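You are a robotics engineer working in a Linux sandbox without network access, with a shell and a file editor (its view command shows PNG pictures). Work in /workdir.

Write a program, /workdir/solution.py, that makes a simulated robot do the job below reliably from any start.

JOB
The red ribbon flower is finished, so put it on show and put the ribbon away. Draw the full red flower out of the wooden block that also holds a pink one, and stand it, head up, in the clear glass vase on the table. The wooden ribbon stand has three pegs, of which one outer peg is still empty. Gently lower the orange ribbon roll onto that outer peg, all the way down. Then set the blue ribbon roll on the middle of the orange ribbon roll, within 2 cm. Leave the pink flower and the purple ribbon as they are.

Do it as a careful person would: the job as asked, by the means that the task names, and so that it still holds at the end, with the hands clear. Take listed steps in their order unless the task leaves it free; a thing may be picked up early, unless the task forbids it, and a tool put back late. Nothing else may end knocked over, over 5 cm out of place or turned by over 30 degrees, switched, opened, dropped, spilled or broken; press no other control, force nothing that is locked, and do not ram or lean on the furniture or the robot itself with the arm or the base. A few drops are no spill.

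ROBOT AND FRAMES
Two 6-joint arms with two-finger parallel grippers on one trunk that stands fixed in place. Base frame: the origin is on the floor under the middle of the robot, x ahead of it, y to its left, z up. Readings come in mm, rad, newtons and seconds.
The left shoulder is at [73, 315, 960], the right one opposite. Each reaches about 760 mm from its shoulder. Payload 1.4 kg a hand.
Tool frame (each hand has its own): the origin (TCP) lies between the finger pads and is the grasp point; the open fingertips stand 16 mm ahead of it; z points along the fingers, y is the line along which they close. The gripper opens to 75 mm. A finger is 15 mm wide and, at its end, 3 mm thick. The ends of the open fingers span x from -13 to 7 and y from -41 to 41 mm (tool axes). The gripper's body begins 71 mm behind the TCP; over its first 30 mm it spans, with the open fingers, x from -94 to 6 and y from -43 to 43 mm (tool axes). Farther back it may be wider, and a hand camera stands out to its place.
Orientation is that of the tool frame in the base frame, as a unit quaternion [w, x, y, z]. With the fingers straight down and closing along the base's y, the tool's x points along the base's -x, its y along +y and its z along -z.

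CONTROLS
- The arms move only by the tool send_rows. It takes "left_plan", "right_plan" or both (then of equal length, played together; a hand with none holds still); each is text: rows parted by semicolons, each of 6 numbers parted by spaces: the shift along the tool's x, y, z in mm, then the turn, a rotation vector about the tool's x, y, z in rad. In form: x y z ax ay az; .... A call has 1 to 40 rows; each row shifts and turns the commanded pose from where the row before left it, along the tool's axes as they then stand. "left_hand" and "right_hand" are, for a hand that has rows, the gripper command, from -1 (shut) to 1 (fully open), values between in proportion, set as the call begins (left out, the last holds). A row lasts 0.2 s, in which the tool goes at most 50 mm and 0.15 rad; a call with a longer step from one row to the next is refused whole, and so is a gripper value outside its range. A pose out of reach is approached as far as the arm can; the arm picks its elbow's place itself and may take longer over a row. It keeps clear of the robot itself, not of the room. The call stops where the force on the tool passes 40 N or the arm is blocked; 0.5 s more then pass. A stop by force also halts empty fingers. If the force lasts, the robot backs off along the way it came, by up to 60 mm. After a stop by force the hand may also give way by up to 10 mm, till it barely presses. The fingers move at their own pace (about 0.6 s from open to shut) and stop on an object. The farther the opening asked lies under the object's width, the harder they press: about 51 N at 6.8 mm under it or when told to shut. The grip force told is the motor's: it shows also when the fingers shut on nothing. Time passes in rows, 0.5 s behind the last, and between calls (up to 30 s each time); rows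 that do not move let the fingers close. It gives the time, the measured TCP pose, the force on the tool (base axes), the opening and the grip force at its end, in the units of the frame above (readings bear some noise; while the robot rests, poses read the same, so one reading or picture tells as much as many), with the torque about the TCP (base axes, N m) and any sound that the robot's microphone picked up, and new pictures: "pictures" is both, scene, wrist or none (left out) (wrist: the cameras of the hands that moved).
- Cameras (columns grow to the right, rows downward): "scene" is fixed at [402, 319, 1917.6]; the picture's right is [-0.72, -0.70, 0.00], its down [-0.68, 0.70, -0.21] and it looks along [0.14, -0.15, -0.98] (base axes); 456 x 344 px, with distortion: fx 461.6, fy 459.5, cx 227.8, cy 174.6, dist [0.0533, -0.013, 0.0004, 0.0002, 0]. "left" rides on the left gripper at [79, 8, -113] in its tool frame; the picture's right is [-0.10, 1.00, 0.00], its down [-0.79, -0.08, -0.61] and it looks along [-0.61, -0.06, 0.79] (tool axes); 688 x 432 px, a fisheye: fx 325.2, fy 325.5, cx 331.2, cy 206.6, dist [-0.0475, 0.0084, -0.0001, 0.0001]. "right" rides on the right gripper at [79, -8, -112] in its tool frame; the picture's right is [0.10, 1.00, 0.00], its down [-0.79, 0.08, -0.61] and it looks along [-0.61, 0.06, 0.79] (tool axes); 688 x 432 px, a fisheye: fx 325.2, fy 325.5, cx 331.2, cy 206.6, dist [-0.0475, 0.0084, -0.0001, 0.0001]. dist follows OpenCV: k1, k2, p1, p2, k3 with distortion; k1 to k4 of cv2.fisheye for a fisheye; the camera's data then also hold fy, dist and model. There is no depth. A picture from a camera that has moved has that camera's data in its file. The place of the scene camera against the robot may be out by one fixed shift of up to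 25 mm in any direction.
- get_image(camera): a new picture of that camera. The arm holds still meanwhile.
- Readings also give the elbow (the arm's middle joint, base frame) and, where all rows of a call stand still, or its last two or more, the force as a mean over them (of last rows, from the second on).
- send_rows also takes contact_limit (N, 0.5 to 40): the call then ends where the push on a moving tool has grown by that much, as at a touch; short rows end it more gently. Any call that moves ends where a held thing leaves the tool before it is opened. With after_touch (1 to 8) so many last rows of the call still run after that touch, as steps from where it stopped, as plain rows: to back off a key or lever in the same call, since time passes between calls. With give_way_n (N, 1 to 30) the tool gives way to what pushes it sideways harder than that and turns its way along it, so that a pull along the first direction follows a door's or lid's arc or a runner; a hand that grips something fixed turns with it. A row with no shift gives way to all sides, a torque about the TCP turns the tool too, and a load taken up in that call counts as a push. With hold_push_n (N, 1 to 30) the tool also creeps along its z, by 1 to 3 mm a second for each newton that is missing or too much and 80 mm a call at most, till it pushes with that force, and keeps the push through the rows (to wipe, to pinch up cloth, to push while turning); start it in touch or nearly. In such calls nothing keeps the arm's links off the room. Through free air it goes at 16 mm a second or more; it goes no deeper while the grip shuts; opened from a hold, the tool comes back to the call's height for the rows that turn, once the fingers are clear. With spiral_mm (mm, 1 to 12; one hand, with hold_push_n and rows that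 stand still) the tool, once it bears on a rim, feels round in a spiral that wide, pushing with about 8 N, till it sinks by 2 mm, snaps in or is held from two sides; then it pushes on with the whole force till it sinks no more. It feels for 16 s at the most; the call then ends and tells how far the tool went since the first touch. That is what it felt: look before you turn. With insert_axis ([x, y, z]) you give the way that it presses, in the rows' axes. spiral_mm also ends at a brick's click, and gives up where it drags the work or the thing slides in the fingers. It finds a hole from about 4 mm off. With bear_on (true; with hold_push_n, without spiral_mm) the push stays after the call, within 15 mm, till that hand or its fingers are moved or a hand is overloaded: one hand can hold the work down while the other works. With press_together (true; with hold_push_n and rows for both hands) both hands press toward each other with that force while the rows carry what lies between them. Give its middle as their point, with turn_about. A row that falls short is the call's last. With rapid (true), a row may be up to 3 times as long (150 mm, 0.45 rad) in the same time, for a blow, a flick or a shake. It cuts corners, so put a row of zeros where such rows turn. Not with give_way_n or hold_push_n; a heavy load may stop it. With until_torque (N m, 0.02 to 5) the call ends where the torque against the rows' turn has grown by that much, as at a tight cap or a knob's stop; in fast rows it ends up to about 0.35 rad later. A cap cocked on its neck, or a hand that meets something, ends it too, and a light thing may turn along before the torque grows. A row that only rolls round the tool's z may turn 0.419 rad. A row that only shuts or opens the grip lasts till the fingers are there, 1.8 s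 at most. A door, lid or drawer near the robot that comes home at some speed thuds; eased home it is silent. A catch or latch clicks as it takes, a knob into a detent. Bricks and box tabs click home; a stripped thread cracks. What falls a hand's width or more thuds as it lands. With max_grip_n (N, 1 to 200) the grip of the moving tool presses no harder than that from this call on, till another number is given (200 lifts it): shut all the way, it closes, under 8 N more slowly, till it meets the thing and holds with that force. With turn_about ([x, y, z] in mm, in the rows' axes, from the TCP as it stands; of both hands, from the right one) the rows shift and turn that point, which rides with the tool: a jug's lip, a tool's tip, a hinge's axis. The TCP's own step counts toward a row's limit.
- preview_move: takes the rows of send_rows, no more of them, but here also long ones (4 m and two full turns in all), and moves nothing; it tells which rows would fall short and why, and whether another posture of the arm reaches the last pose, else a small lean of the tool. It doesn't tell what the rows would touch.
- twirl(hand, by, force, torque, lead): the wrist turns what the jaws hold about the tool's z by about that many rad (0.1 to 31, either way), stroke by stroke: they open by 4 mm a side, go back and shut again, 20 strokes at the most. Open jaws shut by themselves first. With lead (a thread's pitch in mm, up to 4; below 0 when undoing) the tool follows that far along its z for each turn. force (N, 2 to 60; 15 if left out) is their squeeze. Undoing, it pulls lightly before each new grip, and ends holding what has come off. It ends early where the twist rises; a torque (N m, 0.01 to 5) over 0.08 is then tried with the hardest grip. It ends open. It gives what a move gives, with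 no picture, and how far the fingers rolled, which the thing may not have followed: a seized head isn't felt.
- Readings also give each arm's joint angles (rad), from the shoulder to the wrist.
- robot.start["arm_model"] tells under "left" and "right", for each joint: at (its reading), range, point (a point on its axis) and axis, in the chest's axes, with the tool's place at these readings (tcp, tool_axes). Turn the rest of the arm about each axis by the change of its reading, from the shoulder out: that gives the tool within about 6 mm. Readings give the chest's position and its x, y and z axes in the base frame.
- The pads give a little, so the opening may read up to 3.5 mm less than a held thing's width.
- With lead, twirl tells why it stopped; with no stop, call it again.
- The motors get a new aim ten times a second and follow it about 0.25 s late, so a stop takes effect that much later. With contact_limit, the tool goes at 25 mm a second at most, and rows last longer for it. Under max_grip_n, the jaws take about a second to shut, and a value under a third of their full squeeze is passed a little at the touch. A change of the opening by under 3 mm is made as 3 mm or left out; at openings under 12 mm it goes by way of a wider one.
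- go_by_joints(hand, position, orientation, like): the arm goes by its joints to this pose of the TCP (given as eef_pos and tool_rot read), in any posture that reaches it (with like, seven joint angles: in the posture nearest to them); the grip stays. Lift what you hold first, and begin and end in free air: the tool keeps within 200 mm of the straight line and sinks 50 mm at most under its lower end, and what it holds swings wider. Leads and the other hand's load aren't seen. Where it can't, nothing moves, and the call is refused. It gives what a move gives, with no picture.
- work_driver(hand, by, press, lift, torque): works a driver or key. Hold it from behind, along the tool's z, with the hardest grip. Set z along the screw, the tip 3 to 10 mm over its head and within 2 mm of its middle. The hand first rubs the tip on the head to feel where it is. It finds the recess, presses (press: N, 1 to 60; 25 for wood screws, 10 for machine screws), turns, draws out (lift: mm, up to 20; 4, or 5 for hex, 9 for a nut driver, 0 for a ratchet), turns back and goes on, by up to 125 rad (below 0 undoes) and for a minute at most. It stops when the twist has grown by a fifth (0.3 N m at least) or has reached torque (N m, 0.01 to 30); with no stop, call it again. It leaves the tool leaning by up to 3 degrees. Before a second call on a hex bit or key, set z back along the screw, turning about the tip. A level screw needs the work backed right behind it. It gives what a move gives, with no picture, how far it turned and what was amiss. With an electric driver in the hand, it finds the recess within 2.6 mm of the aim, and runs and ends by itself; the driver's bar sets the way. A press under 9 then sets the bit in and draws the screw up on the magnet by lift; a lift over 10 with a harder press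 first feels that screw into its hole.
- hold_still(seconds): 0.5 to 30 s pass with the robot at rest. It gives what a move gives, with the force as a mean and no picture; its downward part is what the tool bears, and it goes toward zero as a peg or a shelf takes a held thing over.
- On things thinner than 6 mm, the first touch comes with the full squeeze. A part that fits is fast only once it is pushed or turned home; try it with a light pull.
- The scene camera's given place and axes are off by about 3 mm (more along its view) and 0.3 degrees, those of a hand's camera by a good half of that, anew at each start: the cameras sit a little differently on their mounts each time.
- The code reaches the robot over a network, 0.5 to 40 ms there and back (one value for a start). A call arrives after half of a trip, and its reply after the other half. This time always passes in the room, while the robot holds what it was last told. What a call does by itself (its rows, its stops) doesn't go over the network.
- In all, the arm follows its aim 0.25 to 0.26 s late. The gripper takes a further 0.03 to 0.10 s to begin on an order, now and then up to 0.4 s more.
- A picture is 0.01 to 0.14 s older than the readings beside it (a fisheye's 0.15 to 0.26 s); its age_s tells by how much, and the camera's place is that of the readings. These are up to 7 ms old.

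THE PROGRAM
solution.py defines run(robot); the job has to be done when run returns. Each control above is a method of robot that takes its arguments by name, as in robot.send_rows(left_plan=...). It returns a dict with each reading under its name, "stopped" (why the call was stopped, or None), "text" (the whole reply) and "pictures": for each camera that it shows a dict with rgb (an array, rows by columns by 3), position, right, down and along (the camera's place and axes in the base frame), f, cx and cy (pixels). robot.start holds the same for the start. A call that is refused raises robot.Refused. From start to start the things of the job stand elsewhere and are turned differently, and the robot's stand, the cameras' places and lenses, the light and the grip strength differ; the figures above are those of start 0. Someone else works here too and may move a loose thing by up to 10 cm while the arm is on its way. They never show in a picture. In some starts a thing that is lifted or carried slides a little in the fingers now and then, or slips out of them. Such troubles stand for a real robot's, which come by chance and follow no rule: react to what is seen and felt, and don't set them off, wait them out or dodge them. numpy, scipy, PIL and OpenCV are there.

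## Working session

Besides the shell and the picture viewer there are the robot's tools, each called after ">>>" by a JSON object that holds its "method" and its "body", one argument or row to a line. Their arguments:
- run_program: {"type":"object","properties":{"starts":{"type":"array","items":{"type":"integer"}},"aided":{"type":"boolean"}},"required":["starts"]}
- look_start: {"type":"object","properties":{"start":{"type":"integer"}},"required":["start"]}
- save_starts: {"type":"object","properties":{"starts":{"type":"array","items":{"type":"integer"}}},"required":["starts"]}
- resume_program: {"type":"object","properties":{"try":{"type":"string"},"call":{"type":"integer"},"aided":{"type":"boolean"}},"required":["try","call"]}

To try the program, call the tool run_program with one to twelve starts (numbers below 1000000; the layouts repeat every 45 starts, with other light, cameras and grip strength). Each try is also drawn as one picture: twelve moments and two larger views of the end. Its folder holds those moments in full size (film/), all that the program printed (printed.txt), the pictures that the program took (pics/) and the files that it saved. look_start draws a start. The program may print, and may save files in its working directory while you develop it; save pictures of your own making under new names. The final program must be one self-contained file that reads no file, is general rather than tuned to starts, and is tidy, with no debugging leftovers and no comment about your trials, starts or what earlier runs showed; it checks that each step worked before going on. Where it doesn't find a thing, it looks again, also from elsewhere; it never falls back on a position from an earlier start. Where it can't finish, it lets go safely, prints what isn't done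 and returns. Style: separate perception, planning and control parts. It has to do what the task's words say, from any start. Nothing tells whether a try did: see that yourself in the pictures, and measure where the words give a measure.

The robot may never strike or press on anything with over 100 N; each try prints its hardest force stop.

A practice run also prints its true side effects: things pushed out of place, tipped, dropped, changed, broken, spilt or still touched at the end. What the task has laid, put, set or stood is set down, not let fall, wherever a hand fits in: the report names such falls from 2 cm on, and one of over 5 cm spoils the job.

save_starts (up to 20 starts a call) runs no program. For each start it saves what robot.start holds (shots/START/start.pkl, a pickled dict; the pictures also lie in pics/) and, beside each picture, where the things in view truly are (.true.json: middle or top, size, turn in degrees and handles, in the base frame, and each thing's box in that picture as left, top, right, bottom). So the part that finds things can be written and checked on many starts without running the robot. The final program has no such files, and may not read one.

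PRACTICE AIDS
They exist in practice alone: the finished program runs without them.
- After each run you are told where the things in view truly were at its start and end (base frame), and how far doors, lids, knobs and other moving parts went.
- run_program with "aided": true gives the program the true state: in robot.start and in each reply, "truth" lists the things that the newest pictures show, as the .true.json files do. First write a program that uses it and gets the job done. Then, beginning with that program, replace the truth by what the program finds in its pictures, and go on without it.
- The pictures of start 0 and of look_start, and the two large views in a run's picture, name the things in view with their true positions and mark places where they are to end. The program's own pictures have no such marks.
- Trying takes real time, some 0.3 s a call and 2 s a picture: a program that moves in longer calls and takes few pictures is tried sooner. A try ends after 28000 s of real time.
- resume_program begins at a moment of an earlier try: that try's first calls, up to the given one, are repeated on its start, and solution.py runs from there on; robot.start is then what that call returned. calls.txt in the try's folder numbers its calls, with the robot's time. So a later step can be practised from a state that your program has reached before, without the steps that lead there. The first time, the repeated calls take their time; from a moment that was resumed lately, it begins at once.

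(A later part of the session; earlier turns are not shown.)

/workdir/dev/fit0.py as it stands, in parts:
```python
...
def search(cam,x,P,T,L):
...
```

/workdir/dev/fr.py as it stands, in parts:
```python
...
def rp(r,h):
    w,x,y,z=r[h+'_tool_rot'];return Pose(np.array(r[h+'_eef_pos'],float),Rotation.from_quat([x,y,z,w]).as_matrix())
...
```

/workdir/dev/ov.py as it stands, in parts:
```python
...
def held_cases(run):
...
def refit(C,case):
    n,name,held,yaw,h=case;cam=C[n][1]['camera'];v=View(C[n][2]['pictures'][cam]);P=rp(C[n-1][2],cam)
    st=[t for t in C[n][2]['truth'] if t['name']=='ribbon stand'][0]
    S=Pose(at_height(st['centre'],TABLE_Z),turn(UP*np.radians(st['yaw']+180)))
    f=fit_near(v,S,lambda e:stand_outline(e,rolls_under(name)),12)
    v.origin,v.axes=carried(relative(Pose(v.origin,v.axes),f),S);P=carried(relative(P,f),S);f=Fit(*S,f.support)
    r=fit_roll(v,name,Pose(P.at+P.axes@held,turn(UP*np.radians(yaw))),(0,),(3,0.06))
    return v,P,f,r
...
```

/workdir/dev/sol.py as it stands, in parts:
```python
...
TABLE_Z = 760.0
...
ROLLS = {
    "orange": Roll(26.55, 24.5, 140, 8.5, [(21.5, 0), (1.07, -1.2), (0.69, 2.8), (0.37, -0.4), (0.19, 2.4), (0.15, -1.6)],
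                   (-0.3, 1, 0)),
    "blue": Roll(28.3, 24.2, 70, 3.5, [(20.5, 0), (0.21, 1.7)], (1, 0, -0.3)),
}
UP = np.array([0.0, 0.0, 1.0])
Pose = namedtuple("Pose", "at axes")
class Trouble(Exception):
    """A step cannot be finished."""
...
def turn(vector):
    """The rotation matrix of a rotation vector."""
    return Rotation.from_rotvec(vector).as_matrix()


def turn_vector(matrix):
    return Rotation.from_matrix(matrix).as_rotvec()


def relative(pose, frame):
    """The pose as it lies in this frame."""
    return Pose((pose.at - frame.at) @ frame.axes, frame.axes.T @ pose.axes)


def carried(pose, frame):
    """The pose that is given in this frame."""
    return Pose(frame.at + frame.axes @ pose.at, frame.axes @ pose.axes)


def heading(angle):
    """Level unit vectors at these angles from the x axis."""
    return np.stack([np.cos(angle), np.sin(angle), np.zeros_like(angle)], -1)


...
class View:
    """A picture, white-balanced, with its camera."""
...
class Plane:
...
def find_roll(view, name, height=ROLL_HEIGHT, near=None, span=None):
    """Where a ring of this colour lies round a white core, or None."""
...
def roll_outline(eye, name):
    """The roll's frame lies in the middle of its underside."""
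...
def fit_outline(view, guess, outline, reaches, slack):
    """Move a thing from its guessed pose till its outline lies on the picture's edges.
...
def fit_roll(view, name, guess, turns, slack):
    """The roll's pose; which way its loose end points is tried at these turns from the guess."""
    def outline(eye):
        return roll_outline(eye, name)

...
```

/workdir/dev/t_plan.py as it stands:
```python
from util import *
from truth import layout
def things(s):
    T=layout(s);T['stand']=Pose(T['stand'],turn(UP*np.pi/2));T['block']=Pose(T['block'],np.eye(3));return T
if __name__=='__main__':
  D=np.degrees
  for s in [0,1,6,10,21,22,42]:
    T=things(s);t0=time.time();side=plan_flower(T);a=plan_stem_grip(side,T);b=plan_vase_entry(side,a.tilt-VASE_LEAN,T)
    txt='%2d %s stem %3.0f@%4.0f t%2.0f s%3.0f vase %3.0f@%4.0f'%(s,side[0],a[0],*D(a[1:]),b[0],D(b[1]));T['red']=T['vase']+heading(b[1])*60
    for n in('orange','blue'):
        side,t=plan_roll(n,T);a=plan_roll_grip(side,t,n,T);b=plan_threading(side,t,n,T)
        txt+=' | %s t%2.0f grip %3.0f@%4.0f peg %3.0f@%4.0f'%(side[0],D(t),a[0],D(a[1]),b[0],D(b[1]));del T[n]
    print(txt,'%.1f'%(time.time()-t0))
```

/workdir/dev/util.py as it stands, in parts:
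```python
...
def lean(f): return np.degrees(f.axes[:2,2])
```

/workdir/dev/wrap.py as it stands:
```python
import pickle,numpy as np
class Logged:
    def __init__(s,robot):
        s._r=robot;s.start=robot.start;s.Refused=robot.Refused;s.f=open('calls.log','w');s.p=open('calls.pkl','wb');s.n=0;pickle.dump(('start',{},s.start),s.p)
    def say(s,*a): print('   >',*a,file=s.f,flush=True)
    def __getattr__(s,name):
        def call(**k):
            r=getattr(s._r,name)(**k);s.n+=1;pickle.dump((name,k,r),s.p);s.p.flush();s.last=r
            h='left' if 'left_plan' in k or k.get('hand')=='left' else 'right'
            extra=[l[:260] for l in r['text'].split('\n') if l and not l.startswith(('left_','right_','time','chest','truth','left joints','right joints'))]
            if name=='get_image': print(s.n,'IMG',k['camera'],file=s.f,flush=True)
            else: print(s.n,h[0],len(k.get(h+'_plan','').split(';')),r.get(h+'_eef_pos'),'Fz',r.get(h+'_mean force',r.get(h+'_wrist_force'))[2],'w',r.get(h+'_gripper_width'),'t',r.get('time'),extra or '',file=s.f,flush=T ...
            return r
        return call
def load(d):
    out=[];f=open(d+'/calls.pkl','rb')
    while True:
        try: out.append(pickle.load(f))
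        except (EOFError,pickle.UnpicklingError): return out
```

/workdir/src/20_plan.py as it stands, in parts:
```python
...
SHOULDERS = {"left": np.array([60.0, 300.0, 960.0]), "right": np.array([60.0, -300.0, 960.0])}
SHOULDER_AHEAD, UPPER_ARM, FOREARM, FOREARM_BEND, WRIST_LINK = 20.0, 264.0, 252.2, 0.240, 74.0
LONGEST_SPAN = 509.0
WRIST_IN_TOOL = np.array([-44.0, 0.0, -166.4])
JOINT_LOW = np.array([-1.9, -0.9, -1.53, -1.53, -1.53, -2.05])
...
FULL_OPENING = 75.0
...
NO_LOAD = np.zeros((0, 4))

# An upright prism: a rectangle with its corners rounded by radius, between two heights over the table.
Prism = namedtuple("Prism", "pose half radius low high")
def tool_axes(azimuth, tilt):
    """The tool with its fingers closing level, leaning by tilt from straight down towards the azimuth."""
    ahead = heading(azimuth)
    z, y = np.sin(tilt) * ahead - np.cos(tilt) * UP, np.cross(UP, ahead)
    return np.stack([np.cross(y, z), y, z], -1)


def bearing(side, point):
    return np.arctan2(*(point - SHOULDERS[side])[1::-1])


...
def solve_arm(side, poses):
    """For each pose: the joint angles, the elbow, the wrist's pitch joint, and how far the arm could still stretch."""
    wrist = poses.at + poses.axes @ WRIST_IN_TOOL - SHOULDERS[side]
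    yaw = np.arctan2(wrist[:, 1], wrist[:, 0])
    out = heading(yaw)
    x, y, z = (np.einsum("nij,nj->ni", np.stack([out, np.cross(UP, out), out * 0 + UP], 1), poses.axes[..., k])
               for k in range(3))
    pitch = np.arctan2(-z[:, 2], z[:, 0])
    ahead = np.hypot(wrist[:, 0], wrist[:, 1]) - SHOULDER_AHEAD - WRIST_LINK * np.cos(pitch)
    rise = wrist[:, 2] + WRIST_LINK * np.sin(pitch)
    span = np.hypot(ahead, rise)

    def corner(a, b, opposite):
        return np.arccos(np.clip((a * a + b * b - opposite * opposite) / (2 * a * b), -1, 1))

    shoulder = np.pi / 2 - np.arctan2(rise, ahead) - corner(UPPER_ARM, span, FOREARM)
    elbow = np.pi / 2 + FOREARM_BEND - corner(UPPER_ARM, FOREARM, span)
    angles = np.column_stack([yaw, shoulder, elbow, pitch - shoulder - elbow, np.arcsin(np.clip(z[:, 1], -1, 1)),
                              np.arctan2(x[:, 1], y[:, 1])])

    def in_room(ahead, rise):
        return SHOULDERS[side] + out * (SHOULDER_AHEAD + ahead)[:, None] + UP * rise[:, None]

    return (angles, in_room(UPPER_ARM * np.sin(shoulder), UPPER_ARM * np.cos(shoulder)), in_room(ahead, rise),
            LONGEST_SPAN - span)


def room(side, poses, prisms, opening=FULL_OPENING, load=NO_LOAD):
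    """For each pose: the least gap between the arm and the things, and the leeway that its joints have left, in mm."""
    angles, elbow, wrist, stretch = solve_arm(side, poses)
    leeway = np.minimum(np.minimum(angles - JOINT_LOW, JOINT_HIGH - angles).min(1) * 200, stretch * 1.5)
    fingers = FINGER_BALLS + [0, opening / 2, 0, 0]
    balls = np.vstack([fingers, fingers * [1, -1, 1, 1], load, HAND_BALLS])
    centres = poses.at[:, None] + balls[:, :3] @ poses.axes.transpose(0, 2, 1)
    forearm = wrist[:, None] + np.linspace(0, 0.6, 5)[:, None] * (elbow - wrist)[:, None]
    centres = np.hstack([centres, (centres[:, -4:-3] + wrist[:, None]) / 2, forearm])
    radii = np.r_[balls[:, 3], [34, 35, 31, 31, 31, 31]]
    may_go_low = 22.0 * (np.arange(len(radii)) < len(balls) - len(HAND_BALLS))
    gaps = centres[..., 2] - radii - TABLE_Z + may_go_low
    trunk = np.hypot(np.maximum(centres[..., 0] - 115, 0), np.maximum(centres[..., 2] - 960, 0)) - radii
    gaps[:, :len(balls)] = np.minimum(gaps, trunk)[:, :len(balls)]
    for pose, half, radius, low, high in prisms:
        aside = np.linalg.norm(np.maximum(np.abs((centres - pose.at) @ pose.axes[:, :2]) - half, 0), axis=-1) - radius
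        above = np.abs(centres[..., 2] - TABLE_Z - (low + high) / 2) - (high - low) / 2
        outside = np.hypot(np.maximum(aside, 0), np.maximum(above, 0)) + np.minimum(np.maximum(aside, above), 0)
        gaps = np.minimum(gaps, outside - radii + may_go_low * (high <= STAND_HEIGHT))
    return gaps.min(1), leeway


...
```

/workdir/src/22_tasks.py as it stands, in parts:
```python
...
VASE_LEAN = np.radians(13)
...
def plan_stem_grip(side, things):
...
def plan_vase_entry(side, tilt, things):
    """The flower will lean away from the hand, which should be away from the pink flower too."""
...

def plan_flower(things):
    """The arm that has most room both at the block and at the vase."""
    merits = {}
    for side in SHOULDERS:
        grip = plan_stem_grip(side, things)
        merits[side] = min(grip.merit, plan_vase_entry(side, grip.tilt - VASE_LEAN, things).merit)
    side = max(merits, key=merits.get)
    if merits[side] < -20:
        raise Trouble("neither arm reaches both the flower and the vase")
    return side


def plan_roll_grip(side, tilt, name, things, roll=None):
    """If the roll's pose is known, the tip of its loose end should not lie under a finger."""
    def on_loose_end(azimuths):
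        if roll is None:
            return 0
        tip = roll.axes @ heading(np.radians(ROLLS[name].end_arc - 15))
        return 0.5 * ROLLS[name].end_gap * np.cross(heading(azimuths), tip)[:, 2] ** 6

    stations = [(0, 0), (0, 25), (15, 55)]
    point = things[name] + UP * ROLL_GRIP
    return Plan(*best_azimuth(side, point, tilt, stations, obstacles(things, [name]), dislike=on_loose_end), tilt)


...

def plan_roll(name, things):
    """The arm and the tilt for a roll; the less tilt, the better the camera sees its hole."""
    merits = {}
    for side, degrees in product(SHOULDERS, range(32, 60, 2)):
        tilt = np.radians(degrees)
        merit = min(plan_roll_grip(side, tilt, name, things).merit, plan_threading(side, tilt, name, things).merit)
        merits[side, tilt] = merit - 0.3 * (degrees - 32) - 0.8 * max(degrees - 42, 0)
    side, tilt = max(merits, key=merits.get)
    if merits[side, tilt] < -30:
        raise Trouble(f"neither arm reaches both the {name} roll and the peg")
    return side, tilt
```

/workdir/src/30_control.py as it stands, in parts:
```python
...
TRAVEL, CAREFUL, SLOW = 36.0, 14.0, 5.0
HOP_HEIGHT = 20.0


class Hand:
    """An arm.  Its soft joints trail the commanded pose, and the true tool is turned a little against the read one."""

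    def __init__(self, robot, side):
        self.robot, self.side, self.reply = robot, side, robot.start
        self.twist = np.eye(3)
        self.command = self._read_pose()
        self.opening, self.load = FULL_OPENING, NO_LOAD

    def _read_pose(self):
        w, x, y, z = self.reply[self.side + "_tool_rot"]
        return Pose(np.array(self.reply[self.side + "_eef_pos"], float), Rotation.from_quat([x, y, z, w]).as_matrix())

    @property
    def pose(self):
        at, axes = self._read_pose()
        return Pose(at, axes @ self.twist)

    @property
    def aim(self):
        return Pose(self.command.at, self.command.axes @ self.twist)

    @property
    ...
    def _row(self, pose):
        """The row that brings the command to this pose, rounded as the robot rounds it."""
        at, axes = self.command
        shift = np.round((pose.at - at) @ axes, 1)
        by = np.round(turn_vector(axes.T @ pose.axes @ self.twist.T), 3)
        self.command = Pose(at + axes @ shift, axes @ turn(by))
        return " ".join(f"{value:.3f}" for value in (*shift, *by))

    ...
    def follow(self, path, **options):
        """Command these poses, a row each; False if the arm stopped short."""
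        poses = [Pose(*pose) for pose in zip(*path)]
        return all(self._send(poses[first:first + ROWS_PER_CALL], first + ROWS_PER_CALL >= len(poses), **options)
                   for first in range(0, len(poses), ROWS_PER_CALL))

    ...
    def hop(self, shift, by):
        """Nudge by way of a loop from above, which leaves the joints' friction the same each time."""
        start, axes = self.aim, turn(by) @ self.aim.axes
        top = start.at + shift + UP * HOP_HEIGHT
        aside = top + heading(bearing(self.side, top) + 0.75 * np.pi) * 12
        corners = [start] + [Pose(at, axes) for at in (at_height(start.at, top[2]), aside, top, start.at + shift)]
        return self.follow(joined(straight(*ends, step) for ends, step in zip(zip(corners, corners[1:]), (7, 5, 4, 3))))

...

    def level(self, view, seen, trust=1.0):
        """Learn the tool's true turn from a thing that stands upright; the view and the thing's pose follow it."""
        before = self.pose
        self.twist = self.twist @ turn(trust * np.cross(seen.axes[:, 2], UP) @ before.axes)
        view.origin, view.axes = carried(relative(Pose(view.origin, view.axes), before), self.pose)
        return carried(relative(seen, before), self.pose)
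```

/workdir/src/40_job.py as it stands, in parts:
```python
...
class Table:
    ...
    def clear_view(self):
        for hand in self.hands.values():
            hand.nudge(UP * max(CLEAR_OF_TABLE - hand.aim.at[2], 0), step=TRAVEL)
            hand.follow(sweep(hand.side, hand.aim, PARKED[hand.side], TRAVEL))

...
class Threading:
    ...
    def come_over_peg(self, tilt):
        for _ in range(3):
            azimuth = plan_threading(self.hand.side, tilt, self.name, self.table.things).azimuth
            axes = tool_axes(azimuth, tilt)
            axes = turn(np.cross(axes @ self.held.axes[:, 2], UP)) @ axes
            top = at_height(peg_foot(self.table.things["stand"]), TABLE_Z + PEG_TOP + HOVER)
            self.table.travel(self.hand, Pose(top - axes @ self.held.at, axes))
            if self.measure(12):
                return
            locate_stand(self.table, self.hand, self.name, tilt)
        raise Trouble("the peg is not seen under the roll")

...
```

View /workdir/view/a.png

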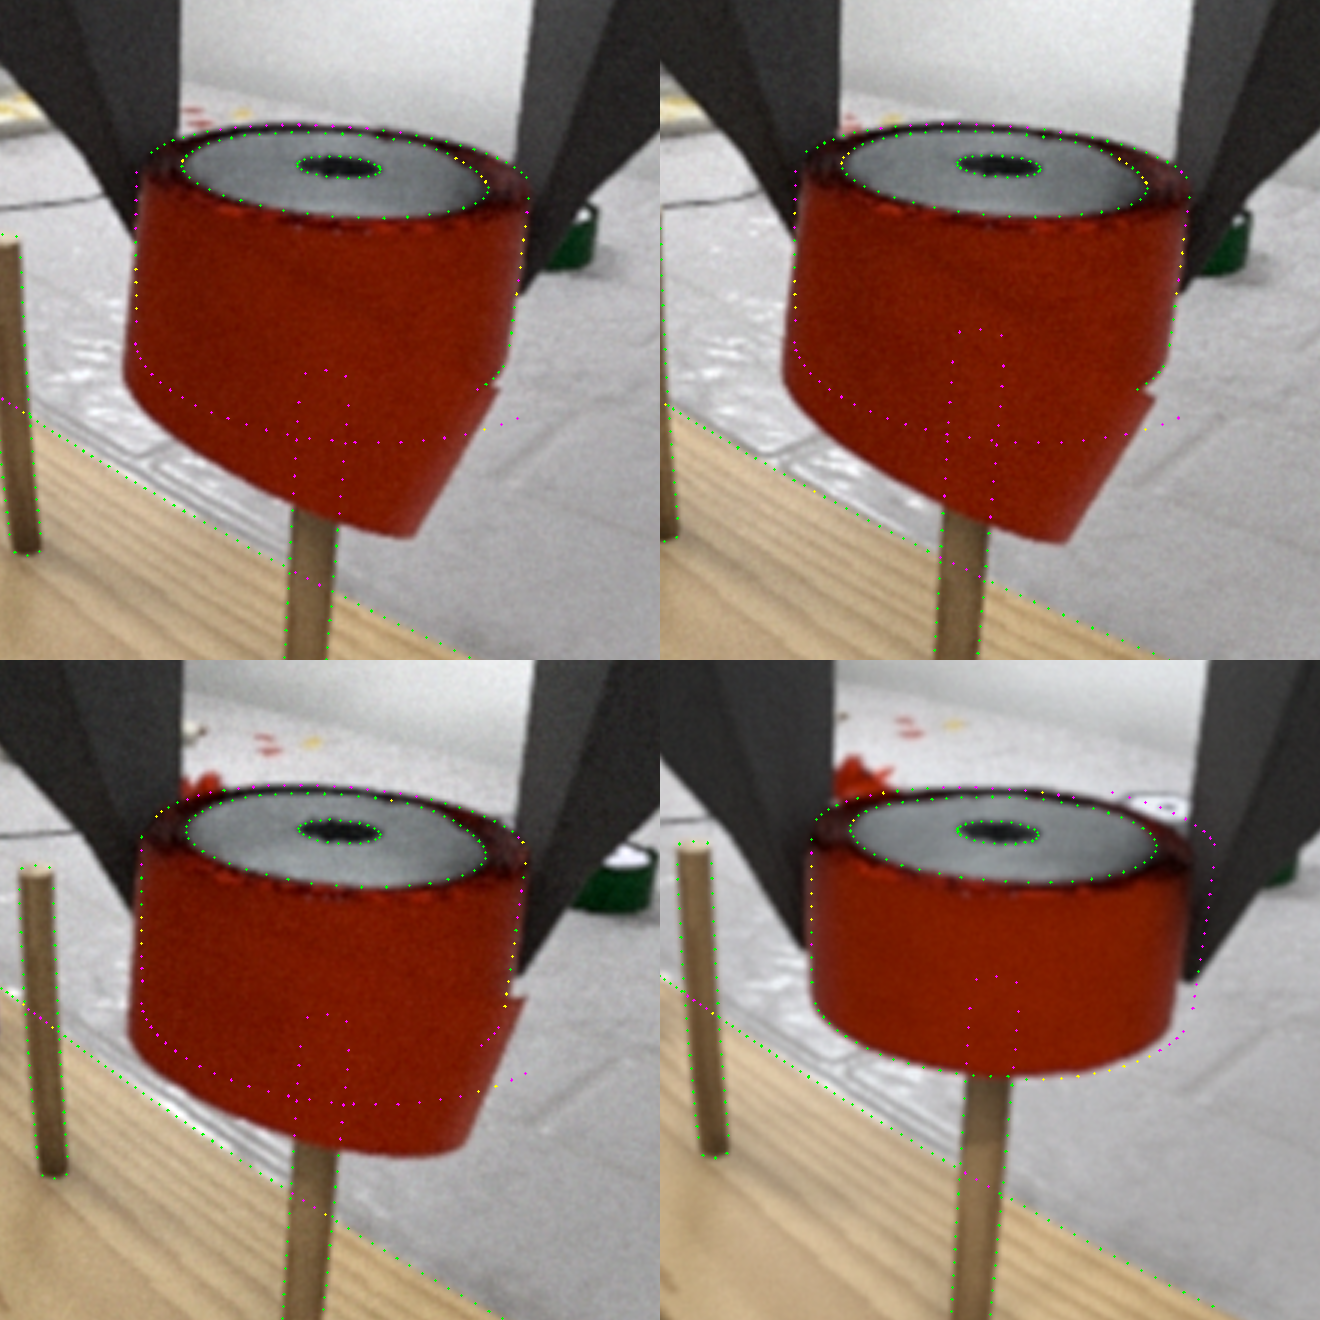

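```bash
cd /workdir; cat > dev/bias2.py <<'E'
import sys,re; sys.path.insert(0,'/workdir/dev')
from util import *
from wrap import load
from fr import rp
from ov import held_cases
for run in sys.argv[1:]:
    C,cases=held_cases(run);n=0;fits=[]
    for l in open(f'/workdir/runs/{run}/calls.log'):
        if l[0].isdigit(): n=int(l.split()[0])
        if 'fit_roll' in l: fits.append((n,np.array(re.search(r'at \[(.*?)\]',l)[1].split(),float),float(re.search(r'yaw (\S+)',l)[1])))
    for name in ROLLS:
        cs=[c for c in cases if c[1]==name and -3<c[4]<25]
        if not cs: continue
        h=C[cs[0][0]][1]['camera'];g=max(k for k in range(cs[0][0]) if C[k][1].get(h+'_hand')==-1)
        n,at,yaw=[f for f in fits if f[0]<g][-1];v=View(C[n][2]['pictures'][h]);P=rp(C[n-1][2],h)
        r=fit_roll(v,name,Pose(find_roll(v,name,near=at,span=40),turn(UP*np.radians(yaw))),(0,),(8,0.08))
        tw=turn(np.cross(r.axes[:,2],UP)@P.axes);R=carried(relative(r,P),Pose(P.at,P.axes@tw));out=[]
        air=np.median([c[2] for c in cs],0)
        for k in (g-1,g):
            G=rp(C[k][2],h);G=Pose(G.at,G.axes@tw);d=G.axes@(relative(R,G).at-air);left=G.axes[:,1];out.append(d@np.c_[np.cross(left,UP),left,UP])
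        print(run,name,'%.2f'%r.support,'table - air',*[o.round(1) for o in out])
E
python3 dev/bias2.py 022_start6{0,1,2,3,4,6,7,8,9} 022_start70 020_start{3,5,10,21,26}
```

```text
022_start60 orange 0.84 table - air [0.9 2.1 0. ] [1.3 2.5 0.5]
022_start60 blue 0.86 table - air [-0.8  0.8 -0.3] [-0.5  1.   0.5]
022_start61 orange 0.88 table - air [ 3.5 -0.6 -0.1] [ 2.2 -1.3 -0.9]
022_start61 blue 0.94 table - air [-0.4 -1.5  1.7] [-0.9 -1.6  1.7]
022_start62 orange 0.90 table - air [-1.5  1.2 -0.6] [-1.   2.2  0.1]
022_start62 blue 0.87 table - air [-0.1  1.   0.2] [-1.1  0.9 -0. ]
022_start63 orange 0.88 table - air [-2.9  3.5  0.4] [-1.8  4.5  0.7]
022_start64 orange 0.81 table - air [ 3.5 -1.   5. ] [1.1 1.1 4.2]
022_start64 blue 0.87 table - air [0.1 1.3 1.2] [0.2 1.5 1.6]
022_start66 orange 0.91 table - air [-0.3 -3.4 -2.7] [ 0.9 -1.  -0.2]
022_start66 blue 0.88 table - air [ 0.6 -2.3 -1.3] [ 2.8 -1.4  0.2]
022_start67 orange 0.87 table - air [-0.6  0.3 -0.8] [-0.5  0.3 -0.7]
022_start67 blue 0.87 table - air [ 1.3  0.8 -2.3] [ 2.1  0.5 -0.5]
022_start68 orange 0.85 table - air [-1.9  1.6 -0.5] [-1.6  2.  -0.1]
022_start68 blue 0.93 table - air [0.  0.4 0.3] [0.1 1.  0.3]
022_start69 orange 0.90 table - air [ 1.7 -1.1 -0.9] [ 1.9 -0.8 -0.7]Traceback (most recent call last):
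  File "/workdir/dev/bias2.py", line 16, in <module>
    r=fit_roll(v,name,Pose(find_roll(v,name,near=at,span=40),turn(UP*np.radians(yaw))),(0,),(8,0.08))
  File "/workdir/dev/sol.py", line 487, in fit_roll
    fits = [fit_outline(view, Pose(guess.at, guess.axes @ turn(UP * by)), outline, (12, 7, 4, 3), (*slack, 0.1))
            ~~~~~~~~~~~^^^^^^^^^^^^^^^^^^^^^^^^^^^^^^^^^^^^^^^^^^^^^^^^^^^^^^^^^^^^^^^^^^^^^^^^^^^^^^^^^^^^^^^^^
  File "/workdir/dev/sol.py", line 460, in fit_outline
    edges = outline((view.origin - pose.at) @ pose.axes)
                     ~~~~~~~~~~~~^~~~~~~~~
TypeError: unsupported operand type(s) for -: 'float' and 'NoneType'
```

```bash
cd /workdir; cat > dev/mk_held.py <<'E'
import sys,os; sys.path.insert(0,'/workdir/dev')
from ov import *
def mk(run):
    C,cases=held_cases(run);out=[]
    for name in ROLLS:
        cs=[c for c in cases if c[1]==name and c[4]>-45];cs=[cs[i] for i in sorted(set(np.linspace(0,len(cs)-1,6).astype(int)))] if cs else []
        for c in cs:
            T=C[c[0]][2]['truth'];roll=[t for t in T if t['name']=='ribbon roll' and t['centre'][2]>815]
            if not roll or not [t for t in T if t['name']=='ribbon stand']: continue
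            v,P,f,r=refit(C,c);t=max(roll,key=lambda t:t['centre'][2])
            out.append(dict(run=run,name=name,n=c[0],pic=C[c[0]][2]['pictures'][C[c[0]][1]['camera']],cam=(v.origin,v.axes),P=tuple(P),guess=(r.at,r.axes),true=np.array(t['centre']),sup=f.support))
    return out
if __name__=='__main__':
    from multiprocessing import Pool
    D=pickle.load(open('/workdir/dev/held.pkl','rb')) if os.path.exists('/workdir/dev/held.pkl') else []
    D+=sum(Pool(2).map(mk,sys.argv[1:]),[]);pickle.dump(D,open('/workdir/dev/held.pkl','wb'));print(len(D))
E
cat > dev/t_held.py <<'E'
import sys; sys.path.insert(0,'/workdir/dev')
from util import *
D=pickle.load(open('/workdir/dev/held.pkl','rb'))
for d in D:
    d['v']=v=View(d['pic']);v.origin,v.axes=d['cam']
def test(label,outline,reaches=(4,3,2.5,2.5),slack=(3,0.06,0.1),show=True):
    G={}
    for d in D:
        f=fit_outline(d['v'],Pose(*d['guess']),lambda e:outline(e,d['name']),reaches,slack);left=d['P'][1][:,1]
        G.setdefault((d['name'],d['run']),[]).append(np.r_[(f.at+f.axes[:,2]*12.3-d['true'])@np.c_[np.cross(left,UP),left,UP],f.support])
    for name in ROLLS:
        m=np.array([np.mean(g,0) for k,g in G.items() if k[0]==name]);s=np.array([np.std(g,0) for k,g in G.items() if k[0]==name])
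        print('%-10s'%label,name[0],'mean',m.mean(0),'sd',m[:,:3].std(0),'in',s[:,0].mean().round(2),' '.join('%.1f'%x for x in m[:,0]) if show else '')
E
OMP_NUM_THREADS=1 python3 dev/mk_held.py 022_start6{0,1,2,3,4,6,7,8,9} 022_start70 020_start{3,5,10,21,26} 019_start1 019_start11
cat > /tmp/t.py <<'E'
import sys; sys.path.insert(0,'/workdir/dev')
from t_held import *
test('now',roll_outline)
test('top',lambda e,n:[x for i,x in enumerate(roll_outline(e,n)) if i in (2,4,5)])
test('core',lambda e,n:roll_outline(e,n)[4:] or roll_outline(e,n))
def loose(k,base):
    def o(e,n):
        E=roll_outline(e,n)
        for i in (0,1,3):
            E[i]=E[i]._replace(stray=np.where(E[i].stray>0.16,k,base))
        return E
    return o
test('loose5',loose(5,0.15));test('loose5 .4',loose(5,0.4))
E
OMP_NUM_THREADS=1 python3 /tmp/t.py
```

```text
150
now        o mean [-0.29  0.08 -0.16  0.66] sd [0.82 0.29 0.37] in 0.43 -0.3 0.0 -1.0 -0.2 -0.1 -1.8 0.1 0.3 -2.2 0.7 0.6 -1.0 -0.1 0.5 0.1
now        b mean [-0.04 -0.02  0.36  0.8 ] sd [0.33 0.35 0.25] in 0.38 -0.1 -0.1 -0.8 -0.2 -0.1 0.2 0.4 -0.2 0.1 0.4
top        o mean [-0.29  0.07 -0.14  0.78] sd [0.71 0.27 0.25] in 0.43 0.2 0.3 -0.7 -0.3 -0.3 -1.3 0.4 0.9 -1.3 0.3 0.1 -1.3 -1.4 0.3 -0.1
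top        b mean [0.3  0.08 0.26 0.87] sd [0.43 0.34 0.27] in 0.34 0.8 0.2 0.2 -0.3 -0.4 0.2 0.2 1.1 0.5 0.5
core       o mean [ 0.14  0.09 -0.31  0.92] sd [0.62 0.23 0.29] in 0.46 0.3 1.0 -0.3 -0.3 0.0 -0.7 0.6 1.2 -0.2 0.2 0.9 -0.1 -1.0 0.8 -0.2
core       b mean [0.61 0.07 0.16 0.88] sd [0.63 0.33 0.26] in 0.39 0.7 0.6 0.5 -0.2 -0.6 0.8 1.3 1.6 1.2 0.2
loose5     o mean [-0.32  0.08 -0.15  0.66] sd [0.78 0.28 0.37] in 0.42 -0.3 0.0 -0.9 -0.2 -0.2 -1.7 0.1 0.3 -2.0 0.7 0.5 -1.3 -0.1 0.5 0.1
loose5     b mean [-0.04 -0.02  0.36  0.8 ] sd [0.33 0.35 0.25] in 0.37 -0.1 -0.1 -0.8 -0.3 -0.1 0.2 0.4 -0.1 0.1 0.4
loose5 .4  o mean [-0.29  0.05 -0.16  0.7 ] sd [0.69 0.25 0.36] in 0.37 -0.2 0.1 -0.8 -0.2 -0.3 -1.5 0.2 0.3 -1.7 0.4 0.5 -1.4 -0.2 0.4 -0.0
loose5 .4  b mean [0.1  0.04 0.31 0.84] sd [0.31 0.35 0.24] in 0.34 0.2 0.2 -0.5 -0.3 -0.1 0.3 0.5 0.1 0.4 0.4
```

```bash
cd /workdir; cat > /tmp/t.py <<'E'
import sys; sys.path.insert(0,'/workdir/dev')
from t_held import *
def loose(k,base,top,core=0.15,hole=0.15):
    def o(e,n):
        E=roll_outline(e,n)
        for i in (0,1,2,3):
            E[i]=E[i]._replace(stray=np.where(E[i].stray>0.16,k,top if i==2 else base))
        if len(E)>4: E[4]=E[4]._replace(stray=core);E[5]=E[5]._replace(stray=hole)
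        return E
    return o
for a in [(3,0.4,0.15),(3,0.4,0.4),(3,0.7,0.4),(1.5,0.7,0.7),(1.5,0.5,0.5,0.1,0.1),(1.5,0.5,0.5,0.15,0.5)]:
    print(a);test('',loose(*a))
E
OMP_NUM_THREADS=1 python3 /tmp/t.py
```

```text
(3, 0.4, 0.15)
           o mean [-0.3   0.05 -0.16  0.7 ] sd [0.7  0.25 0.36] in 0.37 -0.2 0.1 -0.9 -0.2 -0.2 -1.5 0.2 0.3 -1.7 0.4 0.5 -1.4 -0.2 0.4 -0.0
           b mean [0.1  0.04 0.31 0.84] sd [0.31 0.35 0.24] in 0.34 0.2 0.1 -0.6 -0.2 -0.2 0.3 0.5 0.1 0.4 0.4
(3, 0.4, 0.4)
           o mean [-0.16  0.07 -0.2   0.71] sd [0.58 0.25 0.34] in 0.4 -0.2 0.2 -0.7 -0.2 -0.2 -1.1 0.1 0.3 -1.3 0.7 0.6 -0.8 -0.1 0.4 -0.0
           b mean [0.1  0.02 0.31 0.86] sd [0.33 0.36 0.24] in 0.35 0.1 0.2 -0.6 -0.2 -0.1 0.3 0.6 0.0 0.4 0.4
(3, 0.7, 0.4)
           o mean [-0.1   0.07 -0.22  0.71] sd [0.54 0.24 0.33] in 0.38 -0.1 0.3 -0.6 -0.2 -0.2 -1.0 0.3 0.5 -1.1 0.7 0.6 -0.7 -0.2 0.4 -0.1
           b mean [0.23 0.04 0.27 0.87] sd [0.32 0.35 0.23] in 0.34 0.3 0.3 -0.3 -0.2 -0.2 0.4 0.7 0.3 0.5 0.4
(1.5, 0.7, 0.7)
           o mean [-0.    0.08 -0.25  0.72] sd [0.55 0.24 0.32] in 0.39 0.0 0.4 -0.5 -0.3 -0.1 -1.0 0.3 0.6 -0.9 0.8 0.9 -0.4 -0.2 0.4 -0.0
           b mean [0.26 0.03 0.26 0.87] sd [0.32 0.35 0.24] in 0.35 0.2 0.4 -0.3 -0.0 -0.1 0.5 0.8 0.2 0.6 0.4
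(1.5, 0.5, 0.5, 0.1, 0.1)
           o mean [-0.02  0.07 -0.24  0.69] sd [0.48 0.24 0.32] in 0.4 -0.1 0.3 -0.4 -0.3 -0.1 -0.9 0.2 0.5 -0.7 0.7 0.7 -0.4 -0.2 0.4 -0.0
           b mean [0.18 0.03 0.29 0.83] sd [0.31 0.36 0.25] in 0.36 0.2 0.2 -0.4 -0.1 -0.1 0.5 0.6 0.1 0.4 0.4
(1.5, 0.5, 0.5, 0.15, 0.5)
           o mean [-0.05  0.1  -0.26  0.73] sd [0.63 0.25 0.34] in 0.39 -0.2 0.4 -0.7 -0.2 -0.1 -1.3 0.3 0.5 -1.1 0.8 0.9 -0.6 -0.1 0.5 0.1
           b mean [0.22 0.03 0.22 0.89] sd [0.37 0.38 0.25] in 0.34 0.2 0.3 -0.5 0.0 -0.1 0.6 0.7 -0.1 0.6 0.5
```

```bash
cd /workdir; cat > /tmp/t.py <<'E'
import sys; sys.path.insert(0,'/workdir/dev')
from util import *
from wrap import load
from fr import rp
C=load('/workdir/runs/022_start63')
P=rp(C[107][2],'right');v=View(C[108][2]['pictures']['right'])
r=fit_roll(v,'blue',Pose(np.array([480.1,-71.5,801.8]),turn(UP*np.radians(-76))),(0,),(6,0.08));H=relative(r,P);print(H.at,np.degrees(turn_vector(H.axes)),r.support)
P=rp(C[109][2],'right');v=View(C[110][2]['pictures']['right'])
for a in (-0.6,-0.4,-0.2,0,0.2,0.4):
  for d in (0,6):
    G=carried(carried(H,Pose(np.zeros(3),turn([0,a,0]))),P);t=time.time()
    r=fit_roll(v,'blue',Pose(G.at-UP*d,G.axes),(0,),(6,0.12));K=relative(r,P);print(a,d,K.at,np.degrees(turn_vector(K.axes@H.axes.T)),'%.2f'%r.support,'%.2fs'%(time.time()-t))
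print([t for n in (108,110) for t in C[n][2]['truth'] if t['name']=='ribbon roll' and t['centre'][2]>800])
print(C[109][2]['text'][-700:])
E
python3 /tmp/t.py
```

```text
[ 6.58 -4.09 16.78] [ 103.39 -114.07  -29.04] 0.8397435897435898
-0.6 0 [ 4.96 -4.85  5.52] [ -0.63 -33.71   0.23] 0.18 0.06s
-0.6 6 [10.61 -4.69 23.78] [-0.3  -8.01 -0.25] 0.87 0.05s
-0.4 0 [-0.59 -4.23 13.97] [ -2.79 -31.92   0.76] 0.14 0.05s
-0.4 6 [10.61 -4.69 23.78] [-0.33 -8.01 -0.31] 0.87 0.05s
-0.2 0 [ 6.66 -4.95 12.54] [ 2.5  -2.01 -1.67] 0.11 0.05s
-0.2 6 [10.61 -4.69 23.78] [-0.18 -8.01 -0.01] 0.87 0.06s
0 0 [ 8.17 -5.47 11.34] [ 3.44  0.43 -2.05] 0.16 0.05s
0 6 [10.61 -4.69 23.78] [ 0.14 -8.01  0.61] 0.87 0.06s
0.2 0 [ 9.89 -4.84 14.66] [ 1.85 19.27 -1.5 ] 0.19 0.06s
0.2 6 [10.61 -4.69 23.78] [-0.32 -8.01 -0.28] 0.87 0.05s
0.4 0 [15.39 -5.44 18.5 ] [ 5.5  47.68 -5.44] 0.31 0.03s
0.4 6 [12.47 -4.28 21.21] [-1.66 16.6   2.35] 0.23 0.04s
[{'name': 'ribbon roll', 'centre': [477.0, -68.0, 813.0], 'size': [57.0, 57.0, 25.0], 'yaw': -63.0, 'tilt': 2, 'foot_top_z': [800.0, 827.0]}, {'name': 'ribbon roll', 'centre': [581.0, -162.0, 890.0], 'size': [57.0, 57.0, 25.0], 'yaw': -29.0, 'tilt': 9, 'foot_top_z': [872.0, 908.0]}]
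t_wrist_force: [-0.5, -0.9, -0.3]
left_wrist_torque: [-0.01, -0.05, -0.02]
left_gripper_width: 19.8
left_grasp_force: 0.0
left_joint angles: [-0.84, 0.061, 0.0, 1.6, 1.461, 1.529, -0.005]
left_elbow: [84.0, 327.0, 1223.9]
right_eef_pos: [582.3, -161.6, 902.1]
right_tool_rot: [0.261, -0.369, 0.889, 0.078]
right_wrist_force: [0.7, 0.9, 1.3]
right_wrist_torque: [-0.01, 0.05, -0.07]
right_gripper_width: 55.5
right_grasp_force: 16.1
right_joint angles: [0.225, 0.782, 0.0, 1.094, 0.763, 1.337, -0.501]
right_elbow: [261.0, -253.9, 1147.0]
right joints allow a turn about the tool's z of: [2.618, -1.571]
chest position: [0.0, 0.1, 960.1]
chest axes: [[1.0, 0.0, 0.0], [0.0, 1.0, 0.0], [0.0, 0.0, 1.0]]
```

```bash
cd /workdir; cp -r src /tmp/src_A; cat > dev/ed.py <<'E'
def sub(f,a,b,n=1):
    f='/workdir/'+f;s=open(f).read();assert s.count(a)==n or (n==0 and a in s),(f,a,s.count(a));open(f,'w').write(s.replace(a,b))
def between(f,a,b,new):
    f='/workdir/'+f;s=open(f).read();i=s.index(a);j=s.index(b,i) if b else len(s);open(f,'w').write(s[:i]+new+s[j:])
E
python3 - <<'E'
import sys,re; sys.path.insert(0,'/workdir/dev')
from ed import *
for f in ('src/20_plan.py','src/22_tasks.py'):
    s=open(f).read().replace('SHOULDERS[side]','arm.shoulder');s=re.sub(r'\((side),',r'(arm,',s);open(f,'w').write(s)
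P='src/20_plan.py'
sub(P,'''# An upright prism:''','''# The offsets tell how far the true angles of the six joints lie from those that the motors read.
Arm = namedtuple("Arm", "shoulder offsets")
# An upright prism:''')
sub(P,'''            LONGEST_SPAN - span)

''','''            LONGEST_SPAN - span - SPAN_PER_RAD * arm.offsets[2])


def tool_pose(arm, angles):
    yaw, shoulder, elbow, wrist, swing, roll = angles
    slopes = np.array([0, shoulder - np.pi / 2, shoulder + elbow - FOREARM_BEND, shoulder + elbow + wrist])
    links = np.array([SHOULDER_AHEAD, UPPER_ARM, FOREARM, WRIST_LINK])
    axes = turn(UP * yaw) @ Rotation.from_euler("YZX", [slopes[3], swing, roll]).as_matrix() @ tool_axes(0.0, np.pi / 2)
    return Pose(arm.shoulder + heading(yaw) * (links @ np.cos(slopes)) - UP * (links @ np.sin(slopes))
                - axes @ WRIST_IN_TOOL, axes)


def with_offsets(arm, pose, offsets):
    """Where the tool goes from this pose when the joints turn on by these angles."""
    angles = solve_arm(arm, Pose(pose.at[None], pose.axes[None]))[0][0]
    return carried(relative(pose, tool_pose(arm, angles)), tool_pose(arm, angles + offsets))

''')
sub(P,'LONGEST_SPAN = 509.0','LONGEST_SPAN, SPAN_PER_RAD = 509.0, 43.0')
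sub(P,'''    leeway = np.minimum(np.minimum(angles - JOINT_LOW''','''    angles = angles - arm.offsets
    leeway = np.minimum(np.minimum(angles - JOINT_LOW''')
T='src/22_tasks.py'
between(T,'def plan_flower(','def plan_roll_grip','''def plan_flower(arms, things):
    """The side whose arm has most room both at the block and at the vase."""
    merits = {}
    for side, arm in arms.items():
        grip = plan_stem_grip(arm, things)
        merits[side] = min(grip.merit, plan_vase_entry(arm, grip.tilt - VASE_LEAN, things).merit)
    side = max(merits, key=merits.get)
    if merits[side] < -20:
        raise Trouble("neither arm reaches both the flower and the vase")
    return side


''')
sub(T,'''def plan_roll(name, things):
    """The arm and''','''def plan_roll(arms, name, things):
    """The side and''')
sub(T,'''    for side, degrees in product(SHOULDERS, range(32, 60, 2)):''','''    for (side, arm), degrees in product(arms.items(), range(32, 60, 2)):''')
C='src/30_control.py'
between(C,'class Hand:','    @property\n    def lag','''# How the joints' offsets spread: they mostly go together so that the tool turns but hardly shifts.
OFFSET_MODES = np.radians([[0, 1.9, -2.55, 2.5, 0, 0], [0.55, 0, 0, 0, -1.15, 0], [0, 0, 0, 0, 0, 2.0]])
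OFFSET_SPREAD = OFFSET_MODES.T @ OFFSET_MODES + np.eye(6) * np.radians(0.35) ** 2


class Hand:
    """An arm.  Its soft joints trail the commanded pose, and the true tool lies a little off the read one."""

    def __init__(self, robot, side):
        self.robot, self.side, self.reply = robot, side, robot.start
        self.arm, self.spread = Arm(SHOULDERS[side], np.zeros(6)), OFFSET_SPREAD
        self.command = self._read_pose()
        self.opening, self.load = FULL_OPENING, NO_LOAD

    def _read_pose(self):
        w, x, y, z = self.reply[self.side + "_tool_rot"]
        return Pose(np.array(self.reply[self.side + "_eef_pos"], float), Rotation.from_quat([x, y, z, w]).as_matrix())

    @property
    def pose(self):
        return with_offsets(self.arm, self._read_pose(), self.arm.offsets)

    @property
    def aim(self):
        return with_offsets(self.arm, self.command, self.arm.offsets)

''')
sub(C,'HOP_HEIGHT = 20.0\n\n\n','HOP_HEIGHT = 20.0\n\n')
between(C,'''        at, axes = self.command
        shift''','''        return " ".join''','''        step = relative(with_offsets(self.arm, pose, -self.arm.offsets), self.command)
        shift, by = np.round(step.at, 1), np.round(turn_vector(step.axes), 3)
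        self.command = carried(Pose(shift, turn(by)), self.command)
''')
sub(C,'bearing(self.side','bearing(self.arm')
between(C,'    def level(',None,'''    def level(self, view, seen, doubt):
        """Learn the joints' offsets from a thing that stands upright on the table; the view and the thing follow.

        doubt tells how far the picture may be out in the thing's lean.
        """
        before, read = self.pose, self._read_pose()

        def misses(change):
            thing = carried(relative(seen, before), with_offsets(self.arm, read, self.arm.offsets + change))
            return np.r_[thing.axes[:2, 2] / doubt, (thing.at[2] - TABLE_Z) / 3]

        miss, spread = misses(0), self.spread + 0.02 * OFFSET_SPREAD
        slopes = np.stack([misses(step) - miss for step in np.eye(6) * 1e-4], 1) * 1e4
        gain = spread @ slopes.T @ np.linalg.inv(slopes @ spread @ slopes.T + np.eye(3))
        self.arm.offsets[:] -= gain @ miss
        self.spread = spread - gain @ slopes @ spread
        view.origin, view.axes = carried(relative(Pose(view.origin, view.axes), before), self.pose)
        return carried(relative(seen, before), self.pose)


''')
J='src/40_job.py'
sub(J,'(hand.side, ','(hand.arm, ',0);sub(J,'(self.hand.side, ','(self.hand.arm, ',0)
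sub(J,'PARKED[hand.side]','PARKED[hand.side]',0)
E
dev/build.sh; cat > /tmp/t.py <<'E'
import sys; sys.path.insert(0,'/workdir/dev')
from util import *
from t_plan import things
res=pickle.load(open('/workdir/dev/je.pkl','rb'))
rng=np.random.default_rng(0);arm=Arm(SHOULDERS['left'],np.zeros(6))
for _ in range(3):
    q=rng.uniform(-.8,.8,6);p=tool_pose(arm,q);print(solve_arm(arm,Pose(p.at[None],p.axes[None]))[0][0]-q)
class V: origin=np.zeros(3);axes=np.eye(3)
class H(Hand):
    def __init__(s,side): s.side=side;s.arm=Arm(SHOULDERS[side],np.zeros(6));s.spread=sol.OFFSET_SPREAD
    def _read_pose(s): return s.r
A=[];B=[]
for run,out in res.items():
    T=things(int(run.split('start')[1])%45)
    for side in SHOULDERS:
        h=H(side);tw=np.eye(3);pa=pb=None
        for n,hh,nm,sup,read,true in out:
            if hh!=side: continue
            rel=relative(T['stand' if nm=='stand' else 'block'],true);h.r=read
            # A
            P=Pose(read.at,read.axes@tw);seen=carried(rel,P)
            if pa and pa[0]==nm: A.append(np.r_[relative(pa[1],P).at-rel.at,np.degrees(seen.axes[:2,2])])
            tw=tw@turn(np.cross(seen.axes[:,2],UP)@P.axes);s=carried(rel,Pose(read.at,read.axes@tw));pa=nm,s
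            seen=carried(rel,h.pose)
            if pb and pb[0]==nm: B.append(np.r_[relative(pb[1],h.pose).at-rel.at,np.degrees(seen.axes[:2,2])])
            pb=nm,h.level(V(),seen,0.008)
for X in (A,B):
    X=np.array(X);print(len(X),'rms',np.sqrt((X**2).mean(0)),'p95',np.percentile(np.linalg.norm(X[:,:3],axis=1),[50,90,97]),np.percentile(np.linalg.norm(X[:,3:],axis=1),[50,90,97]))
E
sed -n 1,12p dev/t_plan.py | cut -c1-200; python3 /tmp/t.py
```

```text
from util import *
from truth import layout
def things(s):
    T=layout(s);T['stand']=Pose(T['stand'],turn(UP*np.pi/2));T['block']=Pose(T['block'],np.eye(3));return T
if __name__=='__main__':
  D=np.degrees
  for s in [0,1,6,10,21,22,42]:
    T=things(s);t0=time.time();side=plan_flower(T);a=plan_stem_grip(side,T);b=plan_vase_entry(side,a.tilt-VASE_LEAN,T)
    txt='%2d %s stem %3.0f@%4.0f t%2.0f s%3.0f vase %3.0f@%4.0f'%(s,side[0],a[0],*D(a[1:]),b[0],D(b[1]));T['red']=T['vase']+heading(b[1])*60
    for n in('orange','blue'):
        side,t=plan_roll(n,T);a=plan_roll_grip(side,t,n,T);b=plan_threading(side,t,n,T)
        txt+=' | %s t%2.0f grip %3.0f@%4.0f peg %3.0f@%4.0f'%(side[0],D(t),a[0],D(a[1]),b[0],D(b[1]));del T[n]
[-3.14  0.06  0.02  0.53 -1.   -3.14]
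[ 0.  0.  0. -0.  0.  0.]
[ 0. -0.  0. -0.  0. -0.]
131 rms [4.64 6.78 3.24 1.01 1.38] p95 [ 3.06 11.78 17.9 ] [0.34 1.98 5.1 ]
131 rms [2.54 4.56 1.65 0.47 0.57] p95 [ 2.66  6.56 13.98] [0.27 0.72 1.98]
```

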